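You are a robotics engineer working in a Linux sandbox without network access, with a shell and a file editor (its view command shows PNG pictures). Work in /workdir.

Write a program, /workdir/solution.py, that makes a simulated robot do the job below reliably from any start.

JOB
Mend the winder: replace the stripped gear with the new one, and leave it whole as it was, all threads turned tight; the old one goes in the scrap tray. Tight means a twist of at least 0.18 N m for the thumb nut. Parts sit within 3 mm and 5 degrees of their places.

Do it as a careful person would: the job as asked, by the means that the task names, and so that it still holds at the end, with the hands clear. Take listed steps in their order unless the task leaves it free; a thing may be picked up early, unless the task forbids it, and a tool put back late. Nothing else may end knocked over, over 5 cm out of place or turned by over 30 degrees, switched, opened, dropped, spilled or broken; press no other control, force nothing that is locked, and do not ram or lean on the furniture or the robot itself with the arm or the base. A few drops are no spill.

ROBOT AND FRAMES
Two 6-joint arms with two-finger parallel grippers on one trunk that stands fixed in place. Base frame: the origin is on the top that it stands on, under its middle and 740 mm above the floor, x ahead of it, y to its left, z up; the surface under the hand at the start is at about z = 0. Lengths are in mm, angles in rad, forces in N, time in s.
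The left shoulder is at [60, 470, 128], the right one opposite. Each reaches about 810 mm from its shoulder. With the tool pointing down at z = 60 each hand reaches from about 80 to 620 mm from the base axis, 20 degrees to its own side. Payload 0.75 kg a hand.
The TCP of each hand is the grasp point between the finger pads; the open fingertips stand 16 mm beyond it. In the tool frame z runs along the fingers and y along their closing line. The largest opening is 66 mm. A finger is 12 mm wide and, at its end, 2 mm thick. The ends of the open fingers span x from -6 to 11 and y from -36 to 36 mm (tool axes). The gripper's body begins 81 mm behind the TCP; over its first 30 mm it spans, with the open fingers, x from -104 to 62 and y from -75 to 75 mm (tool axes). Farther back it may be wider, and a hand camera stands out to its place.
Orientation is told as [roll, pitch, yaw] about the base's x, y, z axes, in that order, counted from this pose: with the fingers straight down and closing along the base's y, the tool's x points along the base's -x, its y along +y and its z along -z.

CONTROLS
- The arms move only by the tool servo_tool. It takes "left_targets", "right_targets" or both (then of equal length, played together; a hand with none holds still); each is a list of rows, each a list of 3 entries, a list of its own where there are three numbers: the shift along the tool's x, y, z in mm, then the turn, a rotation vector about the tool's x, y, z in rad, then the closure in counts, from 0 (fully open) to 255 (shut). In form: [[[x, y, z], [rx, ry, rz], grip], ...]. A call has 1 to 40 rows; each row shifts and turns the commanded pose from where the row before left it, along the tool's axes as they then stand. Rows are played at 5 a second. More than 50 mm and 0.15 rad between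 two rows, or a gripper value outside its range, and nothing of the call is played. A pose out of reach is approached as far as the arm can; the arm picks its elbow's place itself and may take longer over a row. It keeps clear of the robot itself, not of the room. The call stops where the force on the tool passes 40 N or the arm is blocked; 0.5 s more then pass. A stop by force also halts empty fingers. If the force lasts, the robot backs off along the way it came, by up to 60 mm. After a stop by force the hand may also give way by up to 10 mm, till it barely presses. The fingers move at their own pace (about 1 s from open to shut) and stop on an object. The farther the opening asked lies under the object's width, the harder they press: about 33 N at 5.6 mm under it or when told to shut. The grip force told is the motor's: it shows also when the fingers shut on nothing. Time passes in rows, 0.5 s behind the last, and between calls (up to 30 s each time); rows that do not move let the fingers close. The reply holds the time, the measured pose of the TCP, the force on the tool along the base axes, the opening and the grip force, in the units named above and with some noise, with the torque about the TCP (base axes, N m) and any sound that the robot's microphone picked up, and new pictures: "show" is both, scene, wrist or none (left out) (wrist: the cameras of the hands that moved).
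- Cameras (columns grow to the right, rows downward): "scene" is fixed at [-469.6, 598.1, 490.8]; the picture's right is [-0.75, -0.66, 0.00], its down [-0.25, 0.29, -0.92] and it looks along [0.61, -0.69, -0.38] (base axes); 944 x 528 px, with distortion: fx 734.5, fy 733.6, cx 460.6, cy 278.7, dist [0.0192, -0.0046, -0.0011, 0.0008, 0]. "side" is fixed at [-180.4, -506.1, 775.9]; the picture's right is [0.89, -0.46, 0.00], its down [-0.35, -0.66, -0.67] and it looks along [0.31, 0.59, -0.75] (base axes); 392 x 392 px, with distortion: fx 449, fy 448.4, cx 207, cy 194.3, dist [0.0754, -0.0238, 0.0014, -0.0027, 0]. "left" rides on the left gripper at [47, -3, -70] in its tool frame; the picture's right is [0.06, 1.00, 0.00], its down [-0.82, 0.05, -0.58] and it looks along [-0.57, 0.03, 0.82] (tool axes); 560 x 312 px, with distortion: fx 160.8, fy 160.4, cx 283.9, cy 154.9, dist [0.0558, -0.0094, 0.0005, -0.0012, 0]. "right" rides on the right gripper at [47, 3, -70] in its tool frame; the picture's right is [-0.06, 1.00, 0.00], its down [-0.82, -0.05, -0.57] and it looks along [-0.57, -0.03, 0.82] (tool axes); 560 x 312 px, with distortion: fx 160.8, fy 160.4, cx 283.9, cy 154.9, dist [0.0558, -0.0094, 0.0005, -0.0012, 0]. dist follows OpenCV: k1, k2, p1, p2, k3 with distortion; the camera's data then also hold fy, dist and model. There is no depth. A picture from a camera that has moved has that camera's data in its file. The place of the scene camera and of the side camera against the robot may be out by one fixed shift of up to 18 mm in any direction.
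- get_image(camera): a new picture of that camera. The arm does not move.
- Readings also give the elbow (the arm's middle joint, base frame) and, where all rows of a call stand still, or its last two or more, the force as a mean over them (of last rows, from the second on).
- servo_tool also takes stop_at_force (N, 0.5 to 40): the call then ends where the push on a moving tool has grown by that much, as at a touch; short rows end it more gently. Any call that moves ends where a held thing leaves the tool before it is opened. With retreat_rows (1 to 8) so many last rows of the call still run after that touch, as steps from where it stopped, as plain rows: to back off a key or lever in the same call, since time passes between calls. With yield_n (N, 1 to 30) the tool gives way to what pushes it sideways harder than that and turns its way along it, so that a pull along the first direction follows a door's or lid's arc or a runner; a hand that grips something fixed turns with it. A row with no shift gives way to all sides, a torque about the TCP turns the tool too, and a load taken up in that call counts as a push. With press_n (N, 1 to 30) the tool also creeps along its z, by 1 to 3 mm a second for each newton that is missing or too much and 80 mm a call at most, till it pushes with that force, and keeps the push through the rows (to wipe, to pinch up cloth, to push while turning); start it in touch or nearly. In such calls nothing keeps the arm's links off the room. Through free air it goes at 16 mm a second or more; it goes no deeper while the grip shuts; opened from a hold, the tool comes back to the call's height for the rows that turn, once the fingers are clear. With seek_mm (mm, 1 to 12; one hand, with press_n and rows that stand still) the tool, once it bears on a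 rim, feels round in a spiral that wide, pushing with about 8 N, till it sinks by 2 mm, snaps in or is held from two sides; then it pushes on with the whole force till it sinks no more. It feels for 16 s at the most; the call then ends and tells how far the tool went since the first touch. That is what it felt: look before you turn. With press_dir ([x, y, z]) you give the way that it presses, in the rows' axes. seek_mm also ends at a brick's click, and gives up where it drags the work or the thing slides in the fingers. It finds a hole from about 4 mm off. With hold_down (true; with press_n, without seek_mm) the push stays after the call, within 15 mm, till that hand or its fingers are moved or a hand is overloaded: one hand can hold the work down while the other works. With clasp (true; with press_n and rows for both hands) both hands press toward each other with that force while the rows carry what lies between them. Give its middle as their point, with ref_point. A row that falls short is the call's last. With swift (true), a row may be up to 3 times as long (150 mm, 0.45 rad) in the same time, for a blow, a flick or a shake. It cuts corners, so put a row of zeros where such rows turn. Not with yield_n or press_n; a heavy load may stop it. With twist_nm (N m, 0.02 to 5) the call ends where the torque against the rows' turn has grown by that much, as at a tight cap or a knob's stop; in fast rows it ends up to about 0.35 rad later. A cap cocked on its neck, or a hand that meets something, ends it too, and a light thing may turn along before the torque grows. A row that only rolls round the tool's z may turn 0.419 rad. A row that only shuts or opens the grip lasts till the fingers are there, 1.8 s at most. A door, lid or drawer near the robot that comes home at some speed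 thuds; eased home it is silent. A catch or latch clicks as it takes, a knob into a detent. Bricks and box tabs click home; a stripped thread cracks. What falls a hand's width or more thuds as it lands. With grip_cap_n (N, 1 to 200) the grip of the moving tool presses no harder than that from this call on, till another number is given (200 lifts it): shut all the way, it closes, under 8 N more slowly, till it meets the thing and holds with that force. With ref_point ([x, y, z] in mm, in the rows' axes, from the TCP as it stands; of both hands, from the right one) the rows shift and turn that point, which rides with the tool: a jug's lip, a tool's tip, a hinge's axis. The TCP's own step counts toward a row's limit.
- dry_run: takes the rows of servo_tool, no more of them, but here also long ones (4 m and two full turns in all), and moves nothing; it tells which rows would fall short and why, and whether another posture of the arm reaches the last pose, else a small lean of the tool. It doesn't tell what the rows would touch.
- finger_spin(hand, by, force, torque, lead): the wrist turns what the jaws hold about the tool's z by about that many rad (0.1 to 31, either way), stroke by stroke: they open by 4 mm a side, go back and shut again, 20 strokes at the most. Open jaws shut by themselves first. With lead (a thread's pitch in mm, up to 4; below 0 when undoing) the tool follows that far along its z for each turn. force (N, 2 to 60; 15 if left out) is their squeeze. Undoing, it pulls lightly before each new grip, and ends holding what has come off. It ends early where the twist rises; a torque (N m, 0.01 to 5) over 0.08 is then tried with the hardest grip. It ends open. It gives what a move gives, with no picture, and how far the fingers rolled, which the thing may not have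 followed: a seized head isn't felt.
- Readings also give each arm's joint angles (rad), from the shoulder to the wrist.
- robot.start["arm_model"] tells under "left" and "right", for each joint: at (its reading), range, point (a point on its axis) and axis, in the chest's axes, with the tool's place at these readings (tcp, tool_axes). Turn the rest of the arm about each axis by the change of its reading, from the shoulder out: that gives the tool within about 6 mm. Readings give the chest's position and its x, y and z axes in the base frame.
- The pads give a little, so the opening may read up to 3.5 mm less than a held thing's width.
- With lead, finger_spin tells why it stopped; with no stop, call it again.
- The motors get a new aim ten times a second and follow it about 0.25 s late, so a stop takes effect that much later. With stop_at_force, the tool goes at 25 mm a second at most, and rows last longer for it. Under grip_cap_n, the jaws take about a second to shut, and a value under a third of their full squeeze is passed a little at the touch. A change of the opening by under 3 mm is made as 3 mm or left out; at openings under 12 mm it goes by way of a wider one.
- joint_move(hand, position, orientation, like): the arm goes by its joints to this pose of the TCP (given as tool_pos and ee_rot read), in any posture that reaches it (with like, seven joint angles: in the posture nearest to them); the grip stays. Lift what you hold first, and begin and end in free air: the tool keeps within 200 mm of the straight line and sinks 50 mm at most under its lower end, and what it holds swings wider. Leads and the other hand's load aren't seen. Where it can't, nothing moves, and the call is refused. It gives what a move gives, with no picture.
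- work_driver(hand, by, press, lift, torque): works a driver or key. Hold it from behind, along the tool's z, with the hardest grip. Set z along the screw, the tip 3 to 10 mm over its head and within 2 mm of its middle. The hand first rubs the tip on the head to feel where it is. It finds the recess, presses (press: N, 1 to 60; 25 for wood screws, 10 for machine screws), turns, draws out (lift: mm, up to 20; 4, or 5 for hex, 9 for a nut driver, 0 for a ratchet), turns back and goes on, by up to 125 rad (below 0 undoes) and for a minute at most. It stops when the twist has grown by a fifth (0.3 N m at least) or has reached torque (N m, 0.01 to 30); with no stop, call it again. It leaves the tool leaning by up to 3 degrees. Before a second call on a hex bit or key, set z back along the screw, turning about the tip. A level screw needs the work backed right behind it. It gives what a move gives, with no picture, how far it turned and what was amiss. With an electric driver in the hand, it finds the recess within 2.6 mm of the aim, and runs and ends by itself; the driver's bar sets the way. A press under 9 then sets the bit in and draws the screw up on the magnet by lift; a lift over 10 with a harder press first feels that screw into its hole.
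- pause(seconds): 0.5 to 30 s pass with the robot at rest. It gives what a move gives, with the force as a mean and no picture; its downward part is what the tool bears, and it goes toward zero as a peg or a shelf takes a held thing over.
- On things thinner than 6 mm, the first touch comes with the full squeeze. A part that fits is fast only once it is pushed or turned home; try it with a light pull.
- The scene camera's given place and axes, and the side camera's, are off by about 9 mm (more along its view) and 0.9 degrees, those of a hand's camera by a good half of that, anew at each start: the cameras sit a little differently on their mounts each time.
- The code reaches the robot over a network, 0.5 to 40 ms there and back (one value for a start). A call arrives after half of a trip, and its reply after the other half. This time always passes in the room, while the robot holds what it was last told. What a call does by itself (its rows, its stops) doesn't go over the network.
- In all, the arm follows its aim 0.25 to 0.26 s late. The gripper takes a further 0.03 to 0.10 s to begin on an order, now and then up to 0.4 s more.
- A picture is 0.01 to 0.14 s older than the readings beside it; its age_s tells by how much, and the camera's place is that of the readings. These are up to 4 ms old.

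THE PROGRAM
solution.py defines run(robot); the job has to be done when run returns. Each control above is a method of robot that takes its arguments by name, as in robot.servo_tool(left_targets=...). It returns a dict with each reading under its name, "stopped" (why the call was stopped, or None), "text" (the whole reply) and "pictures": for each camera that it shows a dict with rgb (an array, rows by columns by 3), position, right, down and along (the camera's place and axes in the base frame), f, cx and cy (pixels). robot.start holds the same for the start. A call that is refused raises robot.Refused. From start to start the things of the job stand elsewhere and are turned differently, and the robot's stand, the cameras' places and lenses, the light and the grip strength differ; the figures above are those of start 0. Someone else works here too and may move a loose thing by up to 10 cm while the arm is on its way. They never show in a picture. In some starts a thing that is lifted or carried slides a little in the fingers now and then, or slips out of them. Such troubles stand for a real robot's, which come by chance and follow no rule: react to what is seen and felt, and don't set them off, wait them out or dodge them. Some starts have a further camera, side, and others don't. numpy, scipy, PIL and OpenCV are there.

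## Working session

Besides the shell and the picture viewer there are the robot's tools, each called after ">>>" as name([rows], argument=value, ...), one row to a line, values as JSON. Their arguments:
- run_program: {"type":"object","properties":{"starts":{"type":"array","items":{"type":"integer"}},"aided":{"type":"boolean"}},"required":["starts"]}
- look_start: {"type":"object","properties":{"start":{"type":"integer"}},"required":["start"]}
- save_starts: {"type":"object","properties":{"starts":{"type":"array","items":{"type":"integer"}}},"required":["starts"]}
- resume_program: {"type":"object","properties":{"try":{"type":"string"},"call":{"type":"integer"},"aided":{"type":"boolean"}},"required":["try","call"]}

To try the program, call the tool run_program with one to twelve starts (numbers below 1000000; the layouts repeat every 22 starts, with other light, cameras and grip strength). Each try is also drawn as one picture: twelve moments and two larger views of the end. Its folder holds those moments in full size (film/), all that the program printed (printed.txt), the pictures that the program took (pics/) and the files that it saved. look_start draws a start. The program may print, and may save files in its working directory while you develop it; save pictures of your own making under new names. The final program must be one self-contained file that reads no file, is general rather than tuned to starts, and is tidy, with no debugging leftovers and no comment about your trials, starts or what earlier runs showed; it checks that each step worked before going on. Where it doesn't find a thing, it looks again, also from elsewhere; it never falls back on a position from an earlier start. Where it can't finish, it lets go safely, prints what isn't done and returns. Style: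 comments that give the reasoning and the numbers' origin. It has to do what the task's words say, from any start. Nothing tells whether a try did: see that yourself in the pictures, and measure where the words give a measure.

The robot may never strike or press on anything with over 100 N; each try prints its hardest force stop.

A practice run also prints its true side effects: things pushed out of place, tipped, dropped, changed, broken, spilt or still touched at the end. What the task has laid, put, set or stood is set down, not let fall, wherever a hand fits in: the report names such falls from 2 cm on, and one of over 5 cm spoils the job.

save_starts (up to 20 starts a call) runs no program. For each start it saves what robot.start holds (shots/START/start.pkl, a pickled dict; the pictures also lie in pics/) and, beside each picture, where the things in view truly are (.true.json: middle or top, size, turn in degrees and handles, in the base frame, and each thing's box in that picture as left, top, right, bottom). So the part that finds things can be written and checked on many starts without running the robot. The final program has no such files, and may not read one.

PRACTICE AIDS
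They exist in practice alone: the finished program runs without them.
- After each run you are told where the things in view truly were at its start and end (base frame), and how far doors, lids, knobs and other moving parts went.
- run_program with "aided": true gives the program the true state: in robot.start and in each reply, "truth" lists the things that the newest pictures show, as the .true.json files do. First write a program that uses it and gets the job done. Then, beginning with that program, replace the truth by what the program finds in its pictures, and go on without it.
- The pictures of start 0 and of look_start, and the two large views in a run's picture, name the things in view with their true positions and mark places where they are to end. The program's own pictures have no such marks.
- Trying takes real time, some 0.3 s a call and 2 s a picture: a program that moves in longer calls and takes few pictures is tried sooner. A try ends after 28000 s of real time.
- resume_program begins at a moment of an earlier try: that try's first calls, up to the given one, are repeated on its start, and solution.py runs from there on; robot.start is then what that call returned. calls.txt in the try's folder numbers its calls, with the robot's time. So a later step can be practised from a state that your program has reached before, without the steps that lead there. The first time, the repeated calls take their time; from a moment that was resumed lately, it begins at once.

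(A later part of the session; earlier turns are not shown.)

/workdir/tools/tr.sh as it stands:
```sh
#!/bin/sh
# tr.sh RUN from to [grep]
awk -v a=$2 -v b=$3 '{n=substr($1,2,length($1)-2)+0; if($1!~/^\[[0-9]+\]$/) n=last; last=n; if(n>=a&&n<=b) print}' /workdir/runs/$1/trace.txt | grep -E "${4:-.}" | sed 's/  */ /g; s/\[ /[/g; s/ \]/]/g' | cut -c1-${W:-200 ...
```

```bash
cd /workdir && cat src/h_plan.py src/g_scene.py
```

```text
# ---------------------------------------------------------------- planning

HOVER = 55  # the hand looks at a part from this far before it grips it


def room(scene, hands, opening, *without):
    """The least clearance of the fingers and of the hand's body at these poses."""
    bodies, gaps = scene.obstacles(*without), []
    for cloud in (finger_cloud(opening), HAND_CLOUD):
        points = np.vstack([apply(hand, cloud) for hand in hands])
        gaps.append(clearance(points, bodies).min() if points[:, 2].min() > 1 else 0.0)
    return gaps


def merit(scene, arm, hand, opening, *without):
    """How good a pose is to come down to: roomy, and with the wrist well inside its range."""
    if not (arm.reaches(hand) and arm.reaches(backed(hand, HOVER), elbow=0.5)):
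        return -np.inf
    fingers, body = room(scene, [backed(hand, d) for d in (0, 15, 35, HOVER)], opening, *without)
    if min(fingers, body) < 1.5:
        return -np.inf
    facing = abs(wrap(yaw_of(inverse(scene.base) @ hand)))
    return min(fingers, 10) + 0.4 * min(body, 25) - 0.5 * facing - 5 * max(0, abs(arm.joints_for(hand)[5]) - 2.4)


def spans(arm, part, where):
    """Whether the arm is long enough to grip the part at this pose and lift it."""
    return any(arm.reaches(where @ grip) and arm.reaches(backed(where @ grip, HOVER), elbow=0.5)
               for grip in part.grips())


def turns_of(part, target):
    """The poses that do as well as the target: a gear meshes again after each tooth."""
    count = 20 if part.period == Teeth.PITCH else 1
    return [target @ upright(0, 0, 0, k * part.period) for k in range(count)]


def choose_grip(scene, arm, part, target):
    """The best pose in which to grip a part that is to go to `target` (None: anywhere), and its merit."""
    grips = part.grips()
    merits = np.array([merit(scene, arm, part.pose @ grip, part.opening, part) for grip in grips])
    if target is not None and merits.max() > -np.inf:
        there = np.array([merit(scene, arm, target @ grip, part.opening, part) for grip in grips])
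        merits += there.max() if part.period == Teeth.PITCH or part is scene.nut else there
    return grips[merits.argmax()], merits.max()


def choose_turn(scene, arm, targets):
    """Of several targets for the held part, the one that suits the hand best."""
    merits = [merit(scene, arm, target @ inverse(arm.grasp), arm.held.opening) for target in targets]
    if max(merits) == -np.inf:
        raise Mishap(f"there is no room to put the {arm.held.name} there")
    return targets[int(np.argmax(merits))]


def choose_spot(scene, arms, part, grasp, near, reserved):
    """A bare place near `near` at which all these arms can set the part down and take it up.

    Only the table between the robot and the winder's far side is used: the
    robot's own feet stand on it, and the survey has seen the rest.
    """
    far = apply(inverse(scene.base), (0, 0, 0))[0] + 60
    grid = np.stack(np.meshgrid(np.arange(0, far, 10), np.arange(-450, 451, 10), [0]), -1).reshape(-1, 3)
    grid = apply(scene.base, grid)
    rest, bodies, choices = part.rests[0], scene.obstacles(part) + reserved, []
    cloud = apply(rest, part.cloud)
    cloud = cloud[np.unique((cloud[:, :2] / 12).round(), axis=0, return_index=True)[1]] * [1, 1, 0] + [0, 0, 8]
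    for yaw in (0, np.pi / 2, -np.pi / 2, np.pi) if part.period > Teeth.PITCH else (0,):
        points = grid[:, None] + apply(upright(0, 0, 0, yaw), cloud)
        gap = clearance(points, bodies).min(1)
        on_table = apply(inverse(scene.base), points)[..., 0].min(1) > -45
        cost = np.linalg.norm(grid - near * [1, 1, 0], axis=1) + 6 * np.maximum(0, 32 - gap) + 25 * abs(yaw)
        choices += [(cost[k], upright(*grid[k], yaw) @ rest) for k in np.flatnonzero((gap > 8) & on_table)]
    for _, spot in sorted(choices, key=lambda choice: choice[0]):
        if all(scene.distance(arm, spot) < 555 for arm in arms):
            hands = [spot @ inverse(grasp)] if part.period > Teeth.PITCH or part is scene.cone else \
                [spot @ grip for grip in part.grips()[::3]]
            if all(any(merit(scene, arm, hand, part.opening, part) > 11 for hand in hands) for arm in arms):
                return spot
    raise Failure(f"there is no free place for the {part.name}")


def choose_route(scene, arm, goal):
    """Poses that lead to the goal clear of everything, as low as may be: what slips should not fall far."""
    here, bodies = arm.hand(), scene.obstacles()
    cloud = [finger_cloud(max(arm.width, 66 * (1 - arm.grip / 255))), HAND_CLOUD]
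    cloud = np.vstack(cloud + ([apply(arm.grasp, arm.held.cloud)] if arm.held else []))

    def gap(poses):
        points = np.vstack([apply(m, cloud) for m in poses])
        return min(clearance(points, bodies).min(), points[:, 2].min())

    def lifted(m, z):
        return raised(m, max(0, z - m[2, 3]))

    corners = [pose((a[0, 3], b[1, 3], 0), m[:3, :3]) for a, b in ((here, goal), (goal, here)) for m in (here, goal)]
    for wanted, z in itertools.product((13, 4), np.arange(min(here[2, 3], goal[2, 3]), 345, 12)):
        for via in [[]] + [[lifted(corner, z)] for corner in corners]:
            level = [lifted(here, z)] + via + [lifted(goal, z)]  # nothing overhangs, so up and down is free
            if gap(level) > wanted and all(arm.reaches(m, elbow=0.4) for m in level[int(z <= here[2, 3]):]) \
                    and all(gap(arm.line(a, b, 12)) > wanted for a, b in zip(level, level[1:])):
                stops = [here] + level + [goal]
                return [b for a, b in zip(stops, stops[1:]) if not alike(a, b, 1e-3, 1e-5)] or [goal]
    raise Mishap("no clear way leads there")


def choose_viewpoint(scene, arm, points, height, yaws):
    """A pose at this height, at one of these yaws, from which the camera sees most of the points."""
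    middle, shoulder = points.mean(0), apply(scene.base, arm.chain.shoulder)
    inwards = unit((shoulder - middle) * [1, 1, 0])
    choices = []
    for yaw in yaws:
        for back in range(0, 400, 20):
            hand = hand_at(*(middle + back * inwards)[:2], height, yaw + yaw_of(scene.base)) @ pose((height / 12, 0, 0))
            if arm.reaches(hand) and min(room(scene, [hand], 66)) > 20:
                arm.lens.camera = hand @ arm.mount
                choices.append((arm.lens.shows(points, [(finger_solids(66), hand)]).mean() - 0.05 * abs(yaw), hand))
                break
    return max(choices, key=lambda choice: choice[0])[1] if choices else None
# ---------------------------------------------------------------- what is known, and what is seen

# How far a thing may be from where it is looked for: shifts and turns along and about x, y and z.
RESTING = np.diag([4, 4, 1.5, 0.02, 0.02, 0.09])
ON_SHAFT = np.diag([0.5, 0.5, 3.5, 0.07, 0.07, 0.09])  # a push fit that has not snapped can lean by 6 degrees
SLIDING = np.diag([3, 0.4, 3, 0.01, 0.12, 0.085])  # between the pads, about their middle
PADS = pose((2, 0, 11))


class Scene:
    """The things on the table, in the world frame."""

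    def __init__(self):
        self.frame, self.tray, self.leaflet = make_frame(), make_tray(), make_leaflet()
        self.cone, self.crank, self.nut, self.cover = make_cone(), make_crank(), make_nut(), make_cover()
        self.old_gear, self.new_gear = make_gear("stripped gear", "yellow"), make_gear("new gear", "white")
        self.outer = [self.cover, self.nut, self.crank, self.cone]
        self.things = [self.frame, self.tray, self.leaflet, self.old_gear, self.new_gear] + self.outer
        self.whole = Thing("winder", [solid.moved(part.home[:3, 3]) for part in self.outer
                                      for solid in part.solids if solid.colour] + self.frame.solids[:1])
        self.base = np.eye(4)

    def place_winder(self):
        self.frame.pose, self.old_gear.pose = np.eye(4), self.old_gear.home
        self.frame.landmark = True
        for part in self.outer:
            part.pose, part.landmark = part.home, True

    def known(self, *without):
        return [thing for thing in self.things if thing.pose is not None and thing not in without]

    def distance(self, arm, where):
        return apart(self.base @ pose(arm.chain.shoulder), where)

    def obstacles(self, *without):
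        return robot_bodies(self.base) + [(thing.bulk, thing.pose) for thing in self.known(*without)]

    def blockers(self, arm, *without):
        """What may hide something from this arm's camera."""
        bodies = [(finger_solids(arm.width), arm.hand())]
        if arm.held and arm.held not in without:
            bodies.append((arm.held.bulk, arm.load()))
        return bodies + [(thing.solids, thing.pose) for thing in self.known(*without)]

    def floor_at(self, point, thing):
        """The height of what lies under a point."""
        tops = [solid.top + other.pose[2, 3] for other in self.known(thing, self.leaflet) for solid in other.bulk
                if solid.distance(np.r_[apply(inverse(other.pose), point)[:2], solid.top]) < 0.1]
        return max(tops, default=0.0)

    def starts(self, thing, point_at):
        """Poses to try for a patch, each as a place on a level floor and a way to lie there.

        point_at(z) is where the line of sight to the patch has the height z. What
        has been handled may also lie on another thing, or be on its shaft.
        """
        def turns(rest):
            return np.arange(0, 2 * np.pi, np.pi / 12) if thing.period > Teeth.PITCH or 0.1 < tilt_of(rest) < 3 else [0]

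        handled, found = isinstance(thing, Part) and thing.last_seen is not None, []
        floors = {self.floor_at(point_at(z), thing) for z in range(0, 70, 5)} if handled else {0}
        for floor, rest in itertools.product(floors, thing.rests):
            middle = apply(rest, thing.middle)
            point = point_at(floor + middle[2])
            if not handled or self.floor_at(point, thing) == floor:
                found += [(upright(*point[:2], floor, yaw), pose((*-middle[:2], 0)) @ rest) for yaw in turns(rest)]
        for z in np.arange(thing.home[2, 3], thing.entry + 2, 4) if handled else ():
            if apart(pose(point_at(z + thing.middle[2])), thing.home) < np.hypot(*thing.middle[:2]) + thing.radius / 2:
                found += [(upright(*thing.home[:2, 3], z, yaw), np.eye(4)) for yaw in turns(thing.home)]
        return found

    def find(self, arm, shot, thing):
        """Poses at which the thing's patch of colour fits the shot, the best first."""
        covers = self.blockers(arm, *self.known()) + robot_bodies(self.base)
        if self.leaflet in self.known(thing):
            covers.append((self.leaflet.bulk, self.leaflet.pose))
        others = [] if thing is self.whole else self.known(thing, self.leaflet)
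        view = View(shot, covers, [(other.solids, other.pose) for other in others])
        return [where for overlap, where in view.find(thing, self.starts) if overlap > 0.5][:5]

    def fix(self, arm, shot, rough=False):
        """Correct the arm's idea of itself by the winder's outline. Tells whether that showed."""
        camera, before, slope = arm.predict()
        shot.camera = start = camera
        landmarks = [thing for thing in self.known() if thing.landmark]
        if rough:
            found = self.find(arm, shot, self.whole)
            if not found:
                return False
            start = found[0] @ camera
        blockers = self.blockers(arm, *landmarks)

        # The camera is held still and the winder moved instead: `where` is the camera, moved along.
        def edges_at(where):
            shift = where @ inverse(camera)
            return outline(shot, [(thing.solids, shift @ thing.pose) for thing in landmarks], blockers)

        wide = (8, 5) if rough or np.trace(before[:3, :3]) > 9 else ()
        fit = align(shot, edges_at, start, camera, before, wide + (4, 2.5, 1.5, 1.5))
        if fit.match > GOOD_MATCH:
            arm.correct(untwist(inverse(fit.pose) @ camera), before, fit.covariance, slope)
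            shot.camera = arm.hand() @ arm.mount
            return True
        return False

    def fit(self, arm, shot, thing, where):
        """Align a thing's outline near a pose."""
        if isinstance(thing, Part) and thing.on_shaft(where):
            where, freedom = upright(*thing.home[:2, 3], where[2, 3], yaw_of(where)), ON_SHAFT
        else:
            freedom = carried(RESTING, pose(axes=where[:3, :3]))
        return align_thing(shot, thing, where, freedom, self.blockers(arm, thing))

    def locate(self, arm, shot, thing):
        """Measure a thing where it is thought to be, or else anywhere in the shot. Tells whether it shows."""
        fits = [] if thing.pose is None else [self.fit(arm, shot, thing, thing.pose)]
        if not any(fit.match > SURE_MATCH for fit in fits):
            fits += [self.fit(arm, shot, thing, where) for where in self.find(arm, shot, thing)]
        best = max(fits, key=lambda fit: fit.match, default=None)
        if best is None or best.match < GOOD_MATCH:
            return False
        thing.pose = thing.last_seen = best.pose if thing.pose is None else thing.turned_like(best.pose, thing.pose)
        return True

    def check_grasp(self, arm, shot):
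        """Measure how the held part sits in the fingers; it may have slid."""
        fit = align_thing(shot, arm.held, arm.load(), carried(SLIDING, inverse(PADS) @ arm.grasp),
                          [(finger_solids(arm.width), arm.hand())])
        if fit.match > GOOD_MATCH:
            arm.grasp = inverse(arm.hand()) @ arm.held.turned_like(fit.pose, arm.load())
```

```bash
cd /workdir && cat src/c_parts.py src/f_look.py
```

```text
# ---------------------------------------------------------------- the things
# Sizes are in mm, measured in the hand camera's pictures. The world frame stands
# on the table under the winder's stud, with y towards the crank.

DRIVE_AT, SPINDLE_AT, GUIDE_AT = (0, 60), (0, -45), (28.5, -108)
PLATE_TOP, PIN_TOP, STUD_TOP, DRIVE_TOP, SPINDLE_TOP = 16, 58, 68, 76, 70
TRAY_FLOOR = 4
THREAD_PITCH = 1.25


class Thing:
    """Something on the table. `pose` is None while its place is not known.

    `solids` is what the camera sees, `bulk` what the hand must keep away from.
    The first solid has the colour by which the thing is looked for. `rests` are
    the ways it can lie on a level floor, and it looks alike after a turn by `period`.
    """

    def __init__(self, name, solids, bulk=None, period=2 * np.pi):
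        self.name, self.solids, self.period = name, solids, period
        self.bulk = bulk or [solid for solid in solids if solid.colour]
        self.colour = solids[0].colour
        self.cloud = np.vstack([solid.cloud() for solid in solids if solid.colour])
        self.middle = np.vstack([solid.cloud() for solid in solids if solid.colour == self.colour]).mean(0)
        self.radius = np.linalg.norm(self.cloud - self.middle, axis=1).max()
        self.rests = [np.eye(4)]
        self.pose = self.last_seen = None
        self.landmark = False  # whether it is known well enough to tell where a camera is

    def lying(self, turn):
        """Its pose on the floor when turned by this rotation vector."""
        axes = rotation(turn)
        return pose((0, 0, -(self.cloud @ axes.T)[:, 2].min()), axes)

    def turned_like(self, where, other):
        """The pose that looks just like `where` and is turned most nearly like `other`."""
        turn = yaw_of(inverse(where) @ other)
        return where @ upright(0, 0, 0, turn - (wrap(turn, self.period) if self.period else 0))


class Part(Thing):
    """A part of the winder. Its frame lies at its foot, on the axis by which it is fitted.

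    Its foot is free of the shafts above the height `free`, and its bore meets them at
    `entry`. It is gripped where it is `width` thick, the fingertips `tips` above its foot.
    """

    def __init__(self, name, solids, home, free, width, tips, period=2 * np.pi):
        super().__init__(name, solids, period=period)
        self.home, self.width, self.tips = home, width, tips
        self.free = self.entry = free
        self.opening, self.offset = width + 16, 2  # the middle of the pads is 2 mm off the TCP
        self.hub_top = max(solid.top for solid in solids if isinstance(solid, Round) and not solid.centre.any())
        self.grip_yaws = np.radians(np.arange(-180, 180, 15))
        self.snapped = False  # whether it has been heard to snap home since it was last lifted

    def grips(self):
        """Poses of the hand in the part's frame."""
        return [hand_at(0, 0, self.tips + 16, yaw) @ pose((-self.offset, 0, 0)) for yaw in self.grip_yaws]

    def on_shaft(self, where):
        return apart(where, self.home) < 4 and where[2, 3] < self.entry + 2 and tilt_of(where) < 0.2


def make_frame():
    """The winder without its loose parts: plate, shafts, stud and yarn guide."""
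    plate = Box((-57.5, 57.5), (-124.5, 124.5), (0, 14.5), "wood")  # its outline lies under a chamfer
    axles = [Round(6.85, (27, DRIVE_TOP), at=DRIVE_AT, rims=(False, True)),
             Round(6.85, (27, SPINDLE_TOP), at=SPINDLE_AT, rims=(False, True)),
             Round(4, (27, PIN_TOP), rims=(False, False)), Round(3, (PIN_TOP, STUD_TOP), rims=(False, True))]
    bores = [Bore(4, DRIVE_TOP, DRIVE_AT), Bore(4, SPINDLE_TOP, SPINDLE_AT)]
    gears = [Round(36, (PLATE_TOP, 27), at=DRIVE_AT), Round(21, (PLATE_TOP, 27), at=SPINDLE_AT)]
    guide = Round(8, (PLATE_TOP, 142), at=GUIDE_AT)  # as thick as the eye on its top
    board = Box((-57.5, 57.5), (-124.5, 124.5), (0, PLATE_TOP))
    return Thing("winder", [plate] + axles + bores, [board, guide] + axles + gears)


def make_cone():
    solids = [Round((18, 15.2), (15.3, 77.4), "white", rims=(True, False)), Round((15.2, 13.1), (77.4, 81.1), "white"),
              Round(27.1, (12.3, 15.3), "white"), Round(13.3, (0, 12.3), "white")]
    cone = Part("yarn cone", solids, upright(*SPINDLE_AT, 58), SPINDLE_TOP, 31.5, 54, period=0)
    cone.opening = 52
    return cone


def make_crank():
    knob = partial(Round, colour="wood", at=(0, 45))
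    solids = [Round(11.8, (0, 19.1), "black"), Box((-6.6, 6.6), (9.8, 51), (13.3, 19.1), "black"),
              knob((5, 8.45), (19.1, 23.5), rims=(True, False)), knob((8.45, 9.5), (23.5, 42)),
              knob((9.5, 6), (42, 47.5), rims=(False, True))]
    crank = Part("crank", solids, upright(*DRIVE_AT, 64), DRIVE_TOP, 23.8, 4.5)
    crank.grip_yaws = np.radians([-105, -90, -75, 75, 90, 105])  # across its arm
    crank.rests = [crank.lying((-0.3, 0, 0))]  # it cannot stand on its hub, but leans on its arm
    return crank


def make_nut():
    solids = [Round(13.1, (0, 11.8), "yellow"), Mouth(4.1, 11.8)]
    nut = Part("thumb nut", solids, upright(0, 0, 58.4), STUD_TOP, 26.4, 3.5, period=0)
    nut.opening, nut.offset = 40, 0  # it has to lie on the axis of the wrist
    return nut


def make_cover():
    solids = [Box((-43.95, 43.95), (-74, 104), (0, 27.2), "teal"), Round(13.3, (27.2, 42.1), "teal"),
              Mouth(4.2, 42.1), Mouth(8.3, 27.2, DRIVE_AT), Mouth(8.3, 27.2, SPINDLE_AT)]
    cover = Part("cover", solids, upright(0, 0, 16.3), DRIVE_TOP, 26.6, 30.5)
    cover.entry = DRIVE_TOP - 23  # it is hollow up to its lid
    return cover


def make_gear(name, colour):
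    solids = [Teeth((0, 9), colour), Round(11, (9, 21.5), colour), Mouth(4.2, 21.5)]
    return Part(name, solids, upright(0, 0, 18), STUD_TOP, 22, 12.5, period=Teeth.PITCH)


def make_tray():
    walls = [Box((s * 48.5 - 1.5, s * 48.5 + 1.5), (-60, 60), (0, 22)) for s in (-1, 1)]
    walls += [Box((-50, 50), (s * 58.5 - 1.5, s * 58.5 + 1.5), (0, 22)) for s in (-1, 1)]
    floor = Box((-50, 50), (-60, 60), (0, TRAY_FLOOR))
    return Thing("scrap tray", [Box((-49, 49), (-59, 59), (0, 22), "red")], walls + [floor], np.pi)


def make_leaflet():
    """An A3 sheet on a stand, known by its picture of the winder. Its x runs up the sheet."""
    solids = [Box((24, 76), (-145, -40), (0.1, 0.2), "teal"), Box((16, 85), (-175, -27), (0, 0.1), "wood"),
              Box((0, 297), (-210, 210), (-2, 0))]
    leaflet = Thing("leaflet", solids, [Box((0, 297), (-210, 210), (-110, 0))])
    leaflet.rests = [pose(axes=rotation((0, -np.radians(62), 0)))]
    return leaflet


def robot_bodies(base):
    """The trunk with its leaning pole, and the feet of the arms; `base` is the base frame's pose."""
    feet = [Round(55, (0, 50)), Round(45, (50, 120))]
    for y in (-470, 470):
        feet += [Round(105, (0, 20), at=(60, y)), Round(65, (20, 180), at=(60, y))]
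    pole = pose((0, 0, 100), rotation((0, -0.38, 0)))
    return [(feet, base), ([Round(25, (0, 500))], base @ pole)]


def finger_solids(width):
    """The fingers and their knuckles in the tool frame, at this opening."""
    solids = []
    for s in (-1, 1):
        inner, far = ([0, -s, -0.1], -width / 2 - 1.6), ([-1, 0, 0.363], 6.7)
        finger = [inner, far, ([0, s, 0.44], width / 2 + 8.9), ([1, 0, 0.197], 12.2), ([0, 0, 1], 16)]
        knuckle = [inner, far, ([1, 0, 0], 16), ([0, 0, 1], -18)]
        solids += [Hull(*zip(*finger)), Hull(*zip(*knuckle))]
    return solids


def finger_edges(width):
    """The fingers' edges as the hand camera sees them: points and tangents in the tool frame."""
    points, tangents = [], []
    for s in (-1, 1):
        half = s * width / 2
        for tip, way, lengths in (((9, half + 1.87 * s, 16), (0.197, 0.44 * s, -1), np.linspace(2, 34, 12)),
                                  ((-0.9, half, 16), (-0.363, 0.1 * s, -1), np.linspace(2, 50, 14)),
                                  ((0, half, 16), (1, 0, 0), np.linspace(1, 6, 3))):
            points.append(tip + np.outer(lengths, way))
            tangents.append(np.tile(way, (len(lengths), 1)))
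    return np.vstack(points), np.vstack(tangents)


def finger_cloud(width):
    """Points on the fingers in the tool frame. They widen from the tip as in finger_edges."""
    points = []
    for up in (0, 6, 14, 24, 36, 50, 65, 81):
        inner, outer = width / 2 + 0.1 * up, width / 2 + min(2 + 0.44 * up, 33)
        for x in np.linspace(min(-6, -0.9 - 0.363 * up), 9 + 0.197 * up, 2 + up // 20):
            points += [(x, s * y, 16 - up) for s in (-1, 1) for y in (inner, outer)]
    return np.array(points)


# Within the bounds that the robot's description gives, the gripper is a cross: the rail of
# the fingers and a camera on either side of it. The wrist stands above them.
HAND_CLOUD = np.vstack([Box((-30, 30), (-75, 75), (-116, -81)).cloud(), Box((30, 64), (-16, 16), (-104, -64)).cloud(),
                        Box((-104, -30), (-28, 28), (-160, -105)).cloud(), Round(48, (-230, -125)).cloud()])
# ---------------------------------------------------------------- finding things


def find_mount(shot, nominal, width):
    """The camera's true place on the hand, from the outline of the fingers."""
    back = inverse(nominal)
    points, tangents = finger_edges(width)
    points, tangents = apply(back, points), tangents @ back[:3, :3].T
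    shot.camera = np.eye(4)
    grey = np.log(cv2.GaussianBlur(shot.image.mean(2), (0, 0), 1.5) + 10)
    across = shot.normals(np.eye(4), points, tangents)[1]
    a = np.arange(-11, 11.1, 1.0)
    shifts = np.stack(np.meshgrid(a, a, 2 * a), -1).reshape(-1, 3)
    uv = shot.project(points + shifts[:, None])
    contrast = np.minimum(np.abs(shot.sample(uv + 2 * across, grey) - shot.sample(uv - 2 * across, grey)), 0.6)
    fit = align(shot, lambda m: (apply(m, points), tangents, np.ones(len(points))),
                pose(shifts[contrast.sum(1).argmax()]), np.eye(4), spread([4, 4, 7], [0.006] * 3), (4, 3, 2, 1.5))
    return nominal @ inverse(fit.pose), fit.match


def colour_layers(image, table):
    """How much each pixel has of each colour, from 0 to 1.

    Colours are told by their log ratio to the grey table nearby, which takes out
    the light and the camera's cast. `table` marks pixels that may well show it.
    """
    logs = np.log(cv2.GaussianBlur(image, (0, 0), 0.6) + 8)
    grey = np.median(logs[table], axis=0)
    for tolerance in (0.3, 0.12, 0.08):
        off = logs - grey
        plain = table & (np.abs(off.mean(2)) < tolerance) & (np.ptp(off, axis=2) < 0.08)
        weight = plain.astype(np.float32)[..., None] + 1e-4
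        sums = cv2.blur(cv2.blur(np.dstack([np.where(plain[..., None], logs, grey) * weight, weight]), (71, 71)), (71, 71))
        grey = sums[..., :3] / sums[..., 3:]
    r, g, b = np.moveaxis(logs - grey, 2, 0)
    light, vivid = (r + g + b) / 3, ramp(np.abs(r - g) + np.abs(g - b), 0.25, 0.4)
    red = ramp(r - g, 0.5, 0.7)
    yellow = ramp(g - b, 0.6, 0.8) * (1 - red)
    cream = ramp(r - b, 0.05, 0.11) * ramp(light, -0.35, -0.2)
    return {"red": red, "yellow": yellow, "teal": ramp(g - r, 0.12, 0.3) * ramp(b - r, 0.1, 0.25),
            "wood": ramp(r - b, 0.25, 0.45) * (1 - red) * (1 - yellow),
            "black": ramp(-light, 0.45, 0.7) * (1 - vivid),
            "white": np.maximum(ramp(light, 0.05, 0.13), cream) * (1 - vivid)}


class View:
    """A shot prepared for finding things by the colour and shape of their patch.

    `covers` are bodies whose pixels tell nothing; `others` are the remaining known ones.
    """

    def __init__(self, shot, covers, others):
        self.shot, self.covers, self.others = shot, covers, others
        self.rays = shot.rays()
        self.ground = shot.on_plane(self.rays, 0)
        self.open = (np.linalg.norm(self.ground - shot.camera[:3, 3], axis=2) < 900) & ~self.behind(covers)
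        table = self.open & ~self.behind(others)
        self.layers = colour_layers(shot.image, table if table.sum() > 500 else np.ones_like(table))

    def behind(self, bodies):
        """The pixels that show these bodies, with a margin for their doubtful place."""
        coarse = self.ground[1::3, 1::3]
        mask = hidden(self.shot.camera, coarse.reshape(-1, 3), bodies, 3).reshape(coarse.shape[:2])
        return cv2.resize(mask.astype(np.float32), tuple(map(int, self.shot.size))) > 0

    def share_seen(self, thing, where):
        return self.shot.shows(apply(where, thing.cloud), self.covers).mean()

    def overlap(self, thing, direction, distance, usable):
        """A function of the thing's pose: intersection over union of its patches with the picture's."""
        window = usable & (self.rays @ direction > np.cos(np.arctan(1.5 * thing.radius / distance)))
        stride = int(np.sqrt(window.sum() / 1500)) + 1
        window[np.arange(len(window)) % stride > 0] = False
        window[:, np.arange(window.shape[1]) % stride > 0] = False
        ends = self.shot.camera[:3, 3] + 2000 * self.rays[window]
        solids = [solid for solid in thing.solids if solid.colour]
        shown = {solid.colour: self.layers[solid.colour][window] for solid in solids}

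        def score(where):
            back = inverse(where)
            eye, local = apply(back, self.shot.camera[:3, 3]), apply(back, ends)
            top = np.full(len(ends), -1)
            for k in np.argsort([solid.top for solid in solids]):
                top[solids[k].blocks(eye, local, 0)] = k
            colours = np.array([solid.colour for solid in solids] + [""])[top]
            both = sum(layer[colours == colour].sum() for colour, layer in shown.items())
            return both / ((top >= 0).sum() + shown[thing.colour][top < 0].sum() + 1e-6)
        return score

    def patches(self, thing, usable):
        """The direction and rough distance of each patch of the thing's colour and about its size."""
        mask = (self.layers[thing.colour] * usable > 0.5).astype(np.uint8)
        mask = cv2.morphologyEx(mask, cv2.MORPH_CLOSE, np.ones((3, 3), np.uint8))
        count, labels, stats, _ = cv2.connectedComponentsWithStats(mask)
        for label in 1 + np.argsort(-stats[1:count, cv2.CC_STAT_AREA])[:8]:
            direction = unit(self.rays[labels == label].mean(0))
            distance = np.linalg.norm(self.shot.on_plane(direction, 0) - self.shot.camera[:3, 3])
            if stats[label, cv2.CC_STAT_AREA] > 0.15 * (self.shot.focal[0] * thing.radius / distance) ** 2:
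                yield direction, distance

    def find(self, thing, starts_for):
        """Poses at which the thing may lie, the best first, each with its overlap."""
        colours = {solid.colour for solid in thing.solids if solid.colour}
        similar = [([s for s in solids if s.colour in colours], where) for solids, where in self.others]
        usable, found = self.open & ~self.behind(similar), []
        for direction, distance in self.patches(thing, usable):
            score = self.overlap(thing, direction, distance, usable)
            starts = starts_for(thing, partial(self.shot.on_plane, direction))
            rated = sorted(((score(place @ rest), place, rest) for place, rest in starts), key=lambda item: -item[0])
            found += [climb(score, place, rest, thing.radius) for value, place, rest in rated[:4] if value > 0.25]
        found = [(value, where) for value, where in found if self.share_seen(thing, where) > 0.4]
        return sorted(found, key=lambda pair: -pair[0])


def climb(score, place, rest, radius):
    """Shift and turn a place on the floor while the score of place @ rest grows."""
    best = score(place @ rest)
    for step in radius * np.array([0.2, 0.1, 0.05, 0.025]):
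        moves = [upright(s * step * x, s * step * y, 0, s * step * turn / radius)
                 for x, y, turn in np.eye(3) for s in (-1, 1)]
        for _ in range(8):
            values = [score(place @ move @ rest) for move in moves]
            if max(values) <= best + 1e-4:
                break
            best, place = max(values), place @ moves[np.argmax(values)]
    return best, place @ rest
```

```bash
cd /workdir && grep -n -A14 "taking the yarn cone off" runs/018_start0/trace.txt | cut -c1-200 | sed -n 1,24p; for r in 018_start0 018_start5 018_start10 018_start13 019_start5 019_start10 019_start13; do echo == $r; awk '/taking the yarn cone off/{f=1} /taking the thumb/{f=0} f' runs/$r/trace.txt | grep -A5 "fingers 0" | grep -v "fix\|grasp\|track"| cut -c1-160; done
```

```text
36:[12] ===== taking the yarn cone off t=37
37-[13] move 1 miss [-1.2 -0.2  3.2] hand [ 157.2 -474.3  323.2] yaw -0.01 w 66.0 F [-9.3  0.3 -9.6] Tz 0.01
38-[14] move 1 miss [-1.  -0.6 -0.8] hand [  1.  -45.6 182.2] yaw 0.00 w 52.0 F [-3.2 25.4 -7.9] Tz -0.04
39-[14] fix l True 0.75/718 hand [  1.2 -44.9 181.8] yaw 0.00 moved [ 0.2  0.7 -0.5] 0.1deg
40-[15] move 1 miss [-0.3  0.1 -5.2] hand [  1.7 -44.9 140.8] yaw -0.00 w 52.0 F [  3.6 -26.3   3.6] Tz -0.03
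41-[15] fix l True 0.75/661 hand [  1.6 -45.  140.4] yaw -0.00 moved [-0.1 -0.1 -0.4] 0.1deg
42-[17] settle 0.7 hand [  1.3 -45.  147.4] yaw -0.00 w 52.0 F [-2.  11.7 -7.5] Tz 0.01
43-[18] move 1 miss [-0.5 -0.7  1.1] hand [  1.5 -45.7 129.1] yaw 0.00 w 52.0 F [  2.1 -12.5   4.5] Tz -0.05
44-[18] fix l True 0.71/623 hand [  1.2 -46.  128.9] yaw 0.00 moved [-0.3 -0.2 -0.2] 0.0deg
45-[20] settle 0.3 hand [  1.9 -45.  127.8] yaw -0.00 w 52.0 F [  2.7 -14.6   4.3] Tz 0.01
46-[21] fingers 0 gf 33.5 hand [  2.6 -44.8 127.7] yaw -0.00 w 30.8 F [-0.3  1.5  0.8] Tz 0.00
47-[22] move 1 miss [  0.2  -0.1 -13.7] hand [  2.8 -44.9 141.9] yaw -0.00 w 30.8 F [ -4.6  22.8 -18.9] Tz 0.02 load [  0.1 -43.7  72.3]
48-[22] fix l True 0.78/455 hand [  3.1 -45.  142.2] yaw -0.00 moved [ 0.3 -0.1  0.3] 0.0deg
49-[22]   grasp yarn cone 0.69 in hand [ 3.5 -1.  69.5] lean [-0.2  1.2] w 30.8 load [ -0.1 -44.5  72.7] yaw -0.0 tilt 0.1 | TRUE [  0. -45. 113.] yaw 0 tilt 0 z [72.0, 153.0]
50-[23] move 1 miss [  0.1  -0.5 -13.2] hand [  3.1 -45.5 142.4] yaw -0.00 w 30.8 F [ -4.5  25.3 -18.7] Tz -0.01 load [ -0.2 -44.   72.8]
--
56:[24] PRINT While taking the yarn cone off: the yarn cone does not come off.
57-[25] move 1 miss [ -0.   -0.7 -12.9] hand [  3.3 -46.7 142.9] yaw -0.00 w 30.8 F [ -3.7  26.2 -19. ] Tz -0.02 load [ -0.1 -44.8  73.1]
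58-[27] fix l True 0.78/454 hand [  3.4 -46.9 141.6] yaw -0.00 moved [-0.2  0.1 -0. ] 0.1deg
59-[27]   grasp yarn cone 0.74 in hand [ 3.3 -2.6 70. ] lean [0.  2.8] w 30.8 load [  0.  -45.1  71.6] yaw -0.0 tilt 0.8 | TRUE [  0. -46. 111.] yaw 0 tilt 1 z [70.0, 152.0]
60-[27] spot cover [-136.4  188.5    0. ] yaw 180.0 tilt 0.0
61-[27] spot yarn cone [ -6.5 177.3   0. ] yaw -0.0 tilt 0.0
62-[28]   > heard: pop
63-[28] move 3 miss [1.1 2.4 0.9] hand [ -2.1 178.8  86.9] yaw -0.00 w 31.1 F [ 0.5 -0.5  6.5] Tz -0.01 load [ -5.4 179.3  16.9]
== 018_start0
[21] fingers 0 gf 33.5 hand [  2.6 -44.8 127.7] yaw -0.00 w 30.8 F [-0.3  1.5  0.8] Tz 0.00
[22] move 1 miss [  0.2  -0.1 -13.7] hand [  2.8 -44.9 141.9] yaw -0.00 w 30.8 F [ -4.6  22.8 -18.9] Tz 0.02 load [  0.1 -43.7  72.3]
[23] move 1 miss [  0.1  -0.5 -13.2] hand [  3.1 -45.5 142.4] yaw -0.00 w 30.8 F [ -4.5  25.3 -18.7] Tz -0.01 load [ -0.2 -44.   72.8]
--
[41] fingers 0 gf 33.4 hand [ 0.6 58.  84.9] yaw -1.31 w 22.5 F [-0.8  2.3 -0.7] Tz -0.01
[42]   > heard: pop
[42] move 1 miss [-0.1 -1.1  1.8] hand [  0.5  56.8 114.6] yaw -1.31 w 22.3 F [-0.3 -1.2 -9.7] Tz 0.04 load [-0.1 58.8 93.8]
[42] spot cover [-136.4  188.5    0. ] yaw 180.0 tilt 0.0
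== 018_start5
[33] fingers 0 gf 33.1 hand [  2.3 -45.2 126.7] yaw -0.00 w 30.8 F [ 0.9 -3.5  7.3] Tz 0.02
[34]   > heard: pop
[34] move 1 miss [ 0.1 -1.  -2.1] hand [  2.5 -46.2 152.6] yaw -0.00 w 30.8 F [ -0.8  -0.7 -10. ] Tz 0.02 load [ -0.1 -45.9  83.9]
[34] spot cover [-136.6   50.3    0. ] yaw -0.0 tilt 0.0
--
[44] fingers 0 gf 32.5 hand [ 0.2 62.9 83.2] yaw 1.31 w 22.0 F [ 1.9 -2.4  7.8] Tz 0.04
[45]   > heard: pop
[45] move 1 miss [ 1.4 -1.6  2.6] hand [  1.6  61.3 113.8] yaw 1.31 w 22.0 F [ 2.1  0.4 -9.6] Tz -0.02 load [ 1.  58.4 94.6]
[45] spot cover [-136.9   70.3    0. ] yaw -0.0 tilt 0.0
== 018_start10
[17] fingers 0 gf 33.1 hand [  0.8 -44.9 127.3] yaw 0.00 w 30.8 F [ 1.2 -2.5  1.8] Tz -0.05
[18]   > heard: pop
[18] move 1 miss [ 0.1 -0.2 -5.7] hand [  0.9 -45.1 149.6] yaw 0.00 w 30.8 F [ 0.3 -0.8 -8.3] Tz -0.01 load [ -0.4 -44.3  80.3]
[18] spot cover [-151.8   17.7    0. ] yaw 90.0 tilt 0.0
--
[32] fingers 0 gf 33.3 hand [ 0.7 57.3 85.2] yaw -1.31 w 22.4 F [ 5.9 -8.8 -1.1] Tz 0.01
[33]   > heard: pop
[33] move 1 miss [-0.2  0.5  0.3] hand [  0.5  57.8 113.5] yaw -1.31 w 22.4 F [ 0.5  0.1 -8.6] Tz -0.03 load [-0.1 60.6 92.4]
[33] spot cover [-151.8   17.7    0. ] yaw 90.0 tilt 0.0
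== 018_start13
[23] fingers 0 gf 32.9 hand [  2.1 -45.5 130.8] yaw -0.00 w 30.6 F [-2.5 14.1 -0.8] Tz -0.01
[24] move 1 miss [  0.1  -0.3 -13.9] hand [  2.2 -45.8 144.9] yaw -0.00 w 30.6 F [ -4.3  27.8 -19.5] Tz 0.02 load [ -0.2 -44.1  72.1]
[25] move 1 miss [ -0.   -0.3 -13.2] hand [  2.2 -46.2 145.3] yaw -0.01 w 30.6 F [ -4.3  27.5 -19.2] Tz 0.00 load [ -0.5 -44.1  72.8]
--
[40] fingers 0 gf 33.1 hand [ 0.9 56.5 85.5] yaw -1.31 w 22.4 F [ 0.9 -4.  -0.9] Tz 0.02
[41]   > heard: pop
[41] move 1 miss [-0.1  0.4  0.7] hand [  0.7  56.9 114.2] yaw -1.31 w 22.4 F [ 1.   0.3 -8.7] Tz 0.03 load [-0.1 60.3 92.7]
[41] spot cover [-110.6  135.     0. ] yaw -0.0 tilt 0.0
== 019_start5
[35] fingers 0 gf 32.6 hand [  2.3 -45.3 127.3] yaw -0.00 w 30.8 F [ 1.4 -6.4 10.5] Tz 0.05
[36]   > heard: pop
[36] move 1 miss [ 0.6 -0.9 -5.8] hand [  2.8 -46.2 149.5] yaw -0.01 w 30.8 F [-0.7  0.  -8.9] Tz 0.04 load [  0.2 -45.4  80.2]
[36] spot cover [-135.7   60.9    0. ] yaw -0.0 tilt 0.0
--
[50] fingers 0 gf 33.1 hand [ 0.6 62.8 83.6] yaw 1.31 w 22.2 F [-4.3  9.4 -0.1] Tz -0.03
[51]   > heard: pop
[51] move 1 miss [ 0.7 -0.6 -0.6] hand [  1.3  62.1 111. ] yaw 1.31 w 22.2 F [ 0.5  0.7 -9.5] Tz 0.01 load [ 0.5 59.4 91.4]
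[51] spot cover [-135.7   60.9    0. ] yaw -0.0 tilt 0.0
== 019_start10
[17] fingers 0 gf 32.7 hand [  2.  -45.4 127. ] yaw 0.00 w 30.8 F [ 0.4 -1.7  7.4] Tz -0.04
[18]   > heard: pop
[18] move 1 miss [ 0.2 -0.6 -0.9] hand [  2.2 -46.  154.1] yaw 0.00 w 30.8 F [ 0.   0.3 -7. ] Tz -0.01 load [  0.3 -45.6  85.1]
[18] spot cover [-113.4  -42.1    0. ] yaw -0.0 tilt 0.0
--
[33] fingers 0 gf 33.1 hand [ 0.9 58.1 85.3] yaw -1.31 w 22.4 F [-2.2  4.9  1.9] Tz 0.06
[34]   > heard: pop
[34] move 1 miss [-0.4  0.1 -0.1] hand [  0.5  58.1 113.3] yaw -1.31 w 22.4 F [ 1.4 -0.9 -8.9] Tz 0.01 load [-0.1 60.1 92. ]
[34] spot cover [-113.4  -42.1    0. ] yaw -0.0 tilt 0.0
== 019_start13
[19] fingers 0 gf 33.1 hand [  2.3 -44.5 127.9] yaw 0.00 w 30.7 F [  3.5 -13.7   6.4] Tz -0.08
[20] move 1 miss [  0.   -1.  -13.4] hand [  2.3 -45.5 142.5] yaw 0.00 w 30.7 F [ -4.4  29.1 -20.6] Tz -0.01 load [ -0.2 -43.7  72.6]
[21] press -4 hand [  2.3 -45.3 142.6] yaw 0.00 w 30.7 F [ -4.7  28.8 -24.6] Tz 0.02 load [ -0.2 -43.2  72.7]
[22]   > heard: pop
[22] press -4 hand [  2.1 -45.3 149.2] yaw 0.00 w 30.7 F [-1.3  9.5 -9.5] Tz -0.01 load [ -0.5 -43.2  79.3]
--
[35] fingers 0 gf 33.0 hand [ 0.2 58.5 83. ] yaw -1.31 w 22.1 F [ 1.6 -4.8  9. ] Tz 0.00
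[36]   > heard: pop
[36] move 1 miss [ 0.3 -0.2 -0.2] hand [  0.5  58.3 110.7] yaw -1.31 w 22.1 F [ -0.1   1.1 -10.1] Tz -0.01 load [ 0.1 59.7 91.7]
[36] spot cover [-139.9  156.3    0. ] yaw -0.0 tilt 0.0
```

```bash
cd /workdir && grep -n "def draw_up" -A16 /tmp/src_018/i_job.py; grep -n "def lift" -A16 /tmp/src_018/i_job.py
```

```text
148:    def lift(self, part, grasp):
149-        """Draw the gripped part straight up until it is clear of what it sat on."""
150-        arm = self.arm
151-        clear = part.free if part.on_shaft(part.pose) else part.pose[2, 3]
152-        arm.held, arm.grasp, part.pose, part.landmark = part, grasp, None, False
153-        for _ in range(3):
154-            arm.move(raised(arm.hand(), clear + 16 - arm.load()[2, 3]), step=8, learn=False, show=True)
155-            self.look()
156-            if arm.load()[2, 3] > clear + 8:
157-                return
158-        raise Mishap(f"the {part.name} does not come off")
159-
160-    def fetch(self, part, target=None):
161-        """Get the part into a hand that reaches the target, by way of the other hand if need be."""
162-        if self.arm.held is part:
163-            return
164-        self.need(part)
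```

```bash
cd /workdir && cat tools/stiff.py; cat tools/lib.py; W=200 tools/tr.sh 019_start5 186 201; W=200 tools/tr.sh 019_start10 84 94
```

```text
from lib import *
def series(run):
    L=loadlog(run); st=L[0]['out']; out=[]
    for side in('left','right'):
        ch=Chain(st,side)
        def rd(o):
            m=pose(o[side+'_tool_pos'],Rotation.from_euler('xyz',o[side+'_ee_rot']).as_matrix()@DOWN)
            j=np.array(o[side+'_joint angles'])[Chain.JOINTS]; q=ch.solve(m,j); return m,(j if q is None else q)
        aim=None
        for i,e in enumerate(L[1:],1):
            o=e['out']; a=e['args']
            if e['name']=='joint_move' and a['hand']==side:
                aim=rd(o)[0]; continue
            if e['name']!='servo_tool' or side+'_targets' not in a: continue
            m,q=rd(o)
            if o['stopped']: aim=m; continue
            if 'press_n' in a: aim=None
            if aim is None: continue
            rows=a[side+'_targets']
            for r in rows: aim=aim@twist(np.r_[r[0],r[1]].astype(float))
            qa=ch.solve(aim,q)
            if qa is None: continue
            J=ch.forward(q)[1].copy(); J[:3]/=1000
            W=np.r_[o[side+'_ft_force'],o[side+'_ft_torque']]
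            still=sum(1 for r in rows[::-1][:3] if not np.any(r[0]) and not np.any(r[1]))
            out.append(dict(side=side,i=i,e=qa-q,tau=J.T@W,q=q,W=W,still=still,w=o[side+'_gripper_width'],J=J))
    return out
if __name__=='__main__':
  for run in sys.argv[1:]:
    S=series(run)
    for side in('left','right'):
        s=[x for x in S if x['side']==side]
        if len(s)<15: continue
        E=np.array([x['e'] for x in s]); T=np.array([x['tau'] for x in s])
        res=[]
        for j in range(6):
            A=np.c_[E[:,j],np.ones(len(E))]; w=np.ones(len(E))
            for _ in range(5):
                c=np.linalg.lstsq(A*w[:,None],T[:,j]*w,rcond=None)[0]; r=T[:,j]-A@c; sd=1.48*np.median(abs(r)); w=1/(1+(r/2/sd)**2)
            res.append('K%.0f b%.2f sd%.2f'%(-c[0],c[1],sd))
        print(run,side,len(s),' | '.join(res))
import sys,glob,pickle,numpy as np
exec(''.join(open(f).read() for f in sorted(glob.glob('/workdir/src/*.py'))))
np.set_printoptions(precision=2, suppress=True, linewidth=200)
def loadlog(r): return pickle.load(open(glob.glob('/workdir/runs/%s*/log.pkl'%r)[0],'rb'))
[186] move 1 miss [-0.2 0.7 -2.1] hand [1.4 2. 95.9] yaw 0.79 w 27.2 F [6. -15. -0.9] Tz 0.02 load [-0.4 0.8 49.9]
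[187] press 2.5 hand [1.8 1.6 95.2] yaw 0.79 w 27.2 F [4.5 -12.7 0.4] Tz 0.01 load [0.2 0.1 49.2]
[188] press 2.5 hand [1.9 1.6 93.7] yaw 0.79 w 27.2 F [3.9 -12.6 0.5] Tz 0.06 load [0.3 -0. 47.7]
[189] press 2.5 hand [1.8 1.8 92.8] yaw 0.79 w 27.2 F [4.7 -10.9 0.9] Tz -0.03 load [0.3 0. 46.8]
[190] press 2.5 hand [1.8 1.5 91.2] yaw 0.79 w 27.2 F [3.5 -10.3 2.1] Tz 0.01 load [0.4 -0.4 45.2]
[191] press 2.5 hand [1.8 1.6 89.9] yaw 0.79 w 27.2 F [3.7 -9. 2.7] Tz 0.02 load [0.6 -0.5 43.9]
[192] press 2.5 hand [2.3 1.6 88.6] yaw 0.79 w 27.2 F [2.3 -8. 5.1] Tz 0.02 load [1. -0.6 42.6]
[193] press 2.5 hand [2.1 1.8 87.6] yaw 0.79 w 27.2 F [0.5 -6.3 3.7] Tz 0.02 load [0.8 -0.5 41.6]
[194] > the left tool went since the first touch: [-0.1, -0.1, -14.0]
[194] > stopped in row 3 (left hand): it sank and bears again, or is held from two sides; the commanded pose is now the measured one
[195] sync hand [1.8 1.8 62.7] yaw 0.79 w 27.2 F [0.1 0.6 7.1] Tz -0.01 load [0.8 -1.1 16.7]
[195] seek hand [1.8 1.8 62.7] yaw 0.79 w 27.2 F [0.1 0.6 7.1] Tz -0.01 load [0.8 -1.1 16.7]
[196] press 2.5 hand [1.8 1.9 62.7] yaw 0.79 w 27.2 F [2.1 -2.7 12.7] Tz 0.00 load [0.8 -1. 16.7]
[197] fix l True 0.77/89 hand [2.1 1.8 62.7] yaw 0.79 moved [0.3 -0.1 0.] 0.1deg
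[197] grasp cover 0.82 in hand [1.6 0.6 46.1] lean [1.3 -0.7] w 27.2 load [1.2 -0.1 16.7] yaw 0.3 tilt 1.2 | TRUE [1. 15. 38.] yaw 0 tilt 1 z [16.0, 59.0]
[198] relax hand [2.1 1.7 62.5] yaw 0.79 w 27.2 F [3.6 -8.3 4.5] Tz 0.03 load [1.2 -0.2 16.5]
[199] fingers 42.6 gf 0.1 hand [2.1 1.6 62.5] yaw 0.79 w 42.2 F [2.6 -6.3 0.7] Tz 0.02
[200] move 1 miss [-0.2 0. -2.2] hand [1. 3.2 115.3] yaw 0.79 w 42.2 F [-0.5 0.6 -9.1] Tz 0.00
[200] fix l True 0.82/120 hand [1.1 3.4 115.3] yaw 0.79 moved [0.1 0.2 -0.] 0.0deg
[200] track cover True 0.94/160 [0.4 -0.2 16.7] yaw 0.2 tilt 0.7 | TRUE [1. 15. 37.] yaw 0 tilt 0 z [16.0, 59.0]
[200] ===== screwing the thumb nut tight t=396
[200] PRINT While screwing the thumb nut tight: no hand can get at the thumb nut.
[201] sync hand [1. 3.9 115.3] yaw 0.79 w 42.2 F [0.6 -1.9 7.3] Tz 0.00
[84] roll -5.50 True hand [0.2 -1.1 83.5] yaw 2.38 w 39.9 F [1.7 -4.7 1.] Tz -0.07
[84] fix l True 0.83/201 hand [0.2 -1. 83.3] yaw 2.38 moved [0. 0.1 -0.1] 0.0deg
[84] track thumb nut True 0.86/76 [-0.2 -0. 64.3] yaw -0.0 tilt 1.5 | TRUE [0. 0. 71.] yaw 75 tilt 0 z [65.0, 77.0]
[87] settle 0.8 hand [0.6 -0.2 84.4] yaw 2.39 w 39.9 F [5. -7. 1.8] Tz -0.08
[88] fingers 0 gf 33.3 hand [0.2 -0.4 84.4] yaw 2.39 w 25.1 F [1.6 -4.8 -0.2] Tz 0.06
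[89] roll 5.49 True hand [-0.4 -0.2 85.2] yaw 1.58 w 25.1 F [2.6 -4.7 0.8] Tz 0.00
[90] move 1 miss [-0.2 1. -0.7] hand [-0.6 0.7 92.5] yaw 1.59 w 25.1 F [0.7 -0.4 -8.8] Tz -0.05
[91] move 1 miss [-0.6 0.5 -1.] hand [-1.2 1.2 103.] yaw 1.59 w 25.1 F [0.5 -1.3 -8.4] Tz 0.01 load [-1.4 1.8 83.]
[91] fix l True 0.84/242 hand [-1.4 1.4 103.3] yaw 1.59 moved [-0.2 0.2 0.2] 0.3deg
[91] grasp thumb nut 0.94 in hand [-0.6 -0. 20.2] lean [-2.2 0.2] w 25.1 load [-1.6 2.1 83.1] yaw -46.1 tilt 2.0 | TRUE [-1. 2. 90.] yaw 29 tilt 0 z [84.0, 96.0]
[91] spot cover [-113.4 -42.1 0.] yaw -0.0 tilt 0.0
[91] spot thumb nut [0.8 175.8 0.] yaw -0.0 tilt 0.0
[91] PRINT While taking the thumb nut off: no clear way leads there.
[92] sync hand [-1.8 1.7 102.4] yaw 1.59 w 25.1 F [1.1 -0.8 5.2] Tz -0.02 load [-2. 2.5 82.2]
[93] move 1 miss [0.8 -0.9 0.8] hand [-1. 0.9 113.2] yaw 1.59 w 25.1 F [1.1 -1.1 -8.8] Tz -0.03 load [-1.2 1.7 93.]
[93] fix l True 0.89/246 hand [-1.2 0.8 113.1] yaw 1.59 moved [-0.2 -0. -0.1] 0.0deg
[93] grasp thumb nut 0.96 in hand [-0.5 -0.1 20.] lean [-2.6 0.3] w 25.1 load [-1.3 1.5 93.1] yaw -46.1 tilt 2.2 | TRUE [-1. 1. 99.] yaw 29 tilt 1 z [93.0, 106.0]
[93] spot cover [-113.4 -42.1 0.] yaw -0.0 tilt 0.0
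[93] spot thumb nut [0.8 175.8 0.] yaw -0.0 tilt 0.0
[93] PRINT While taking the thumb nut off: no clear way leads there.
[94] sync hand [-2. 1.5 112.2] yaw 1.59 w 25.1 F [1.2 -1.4 4.5] Tz 0.04 load [-2.2 2.2 92.2]
```

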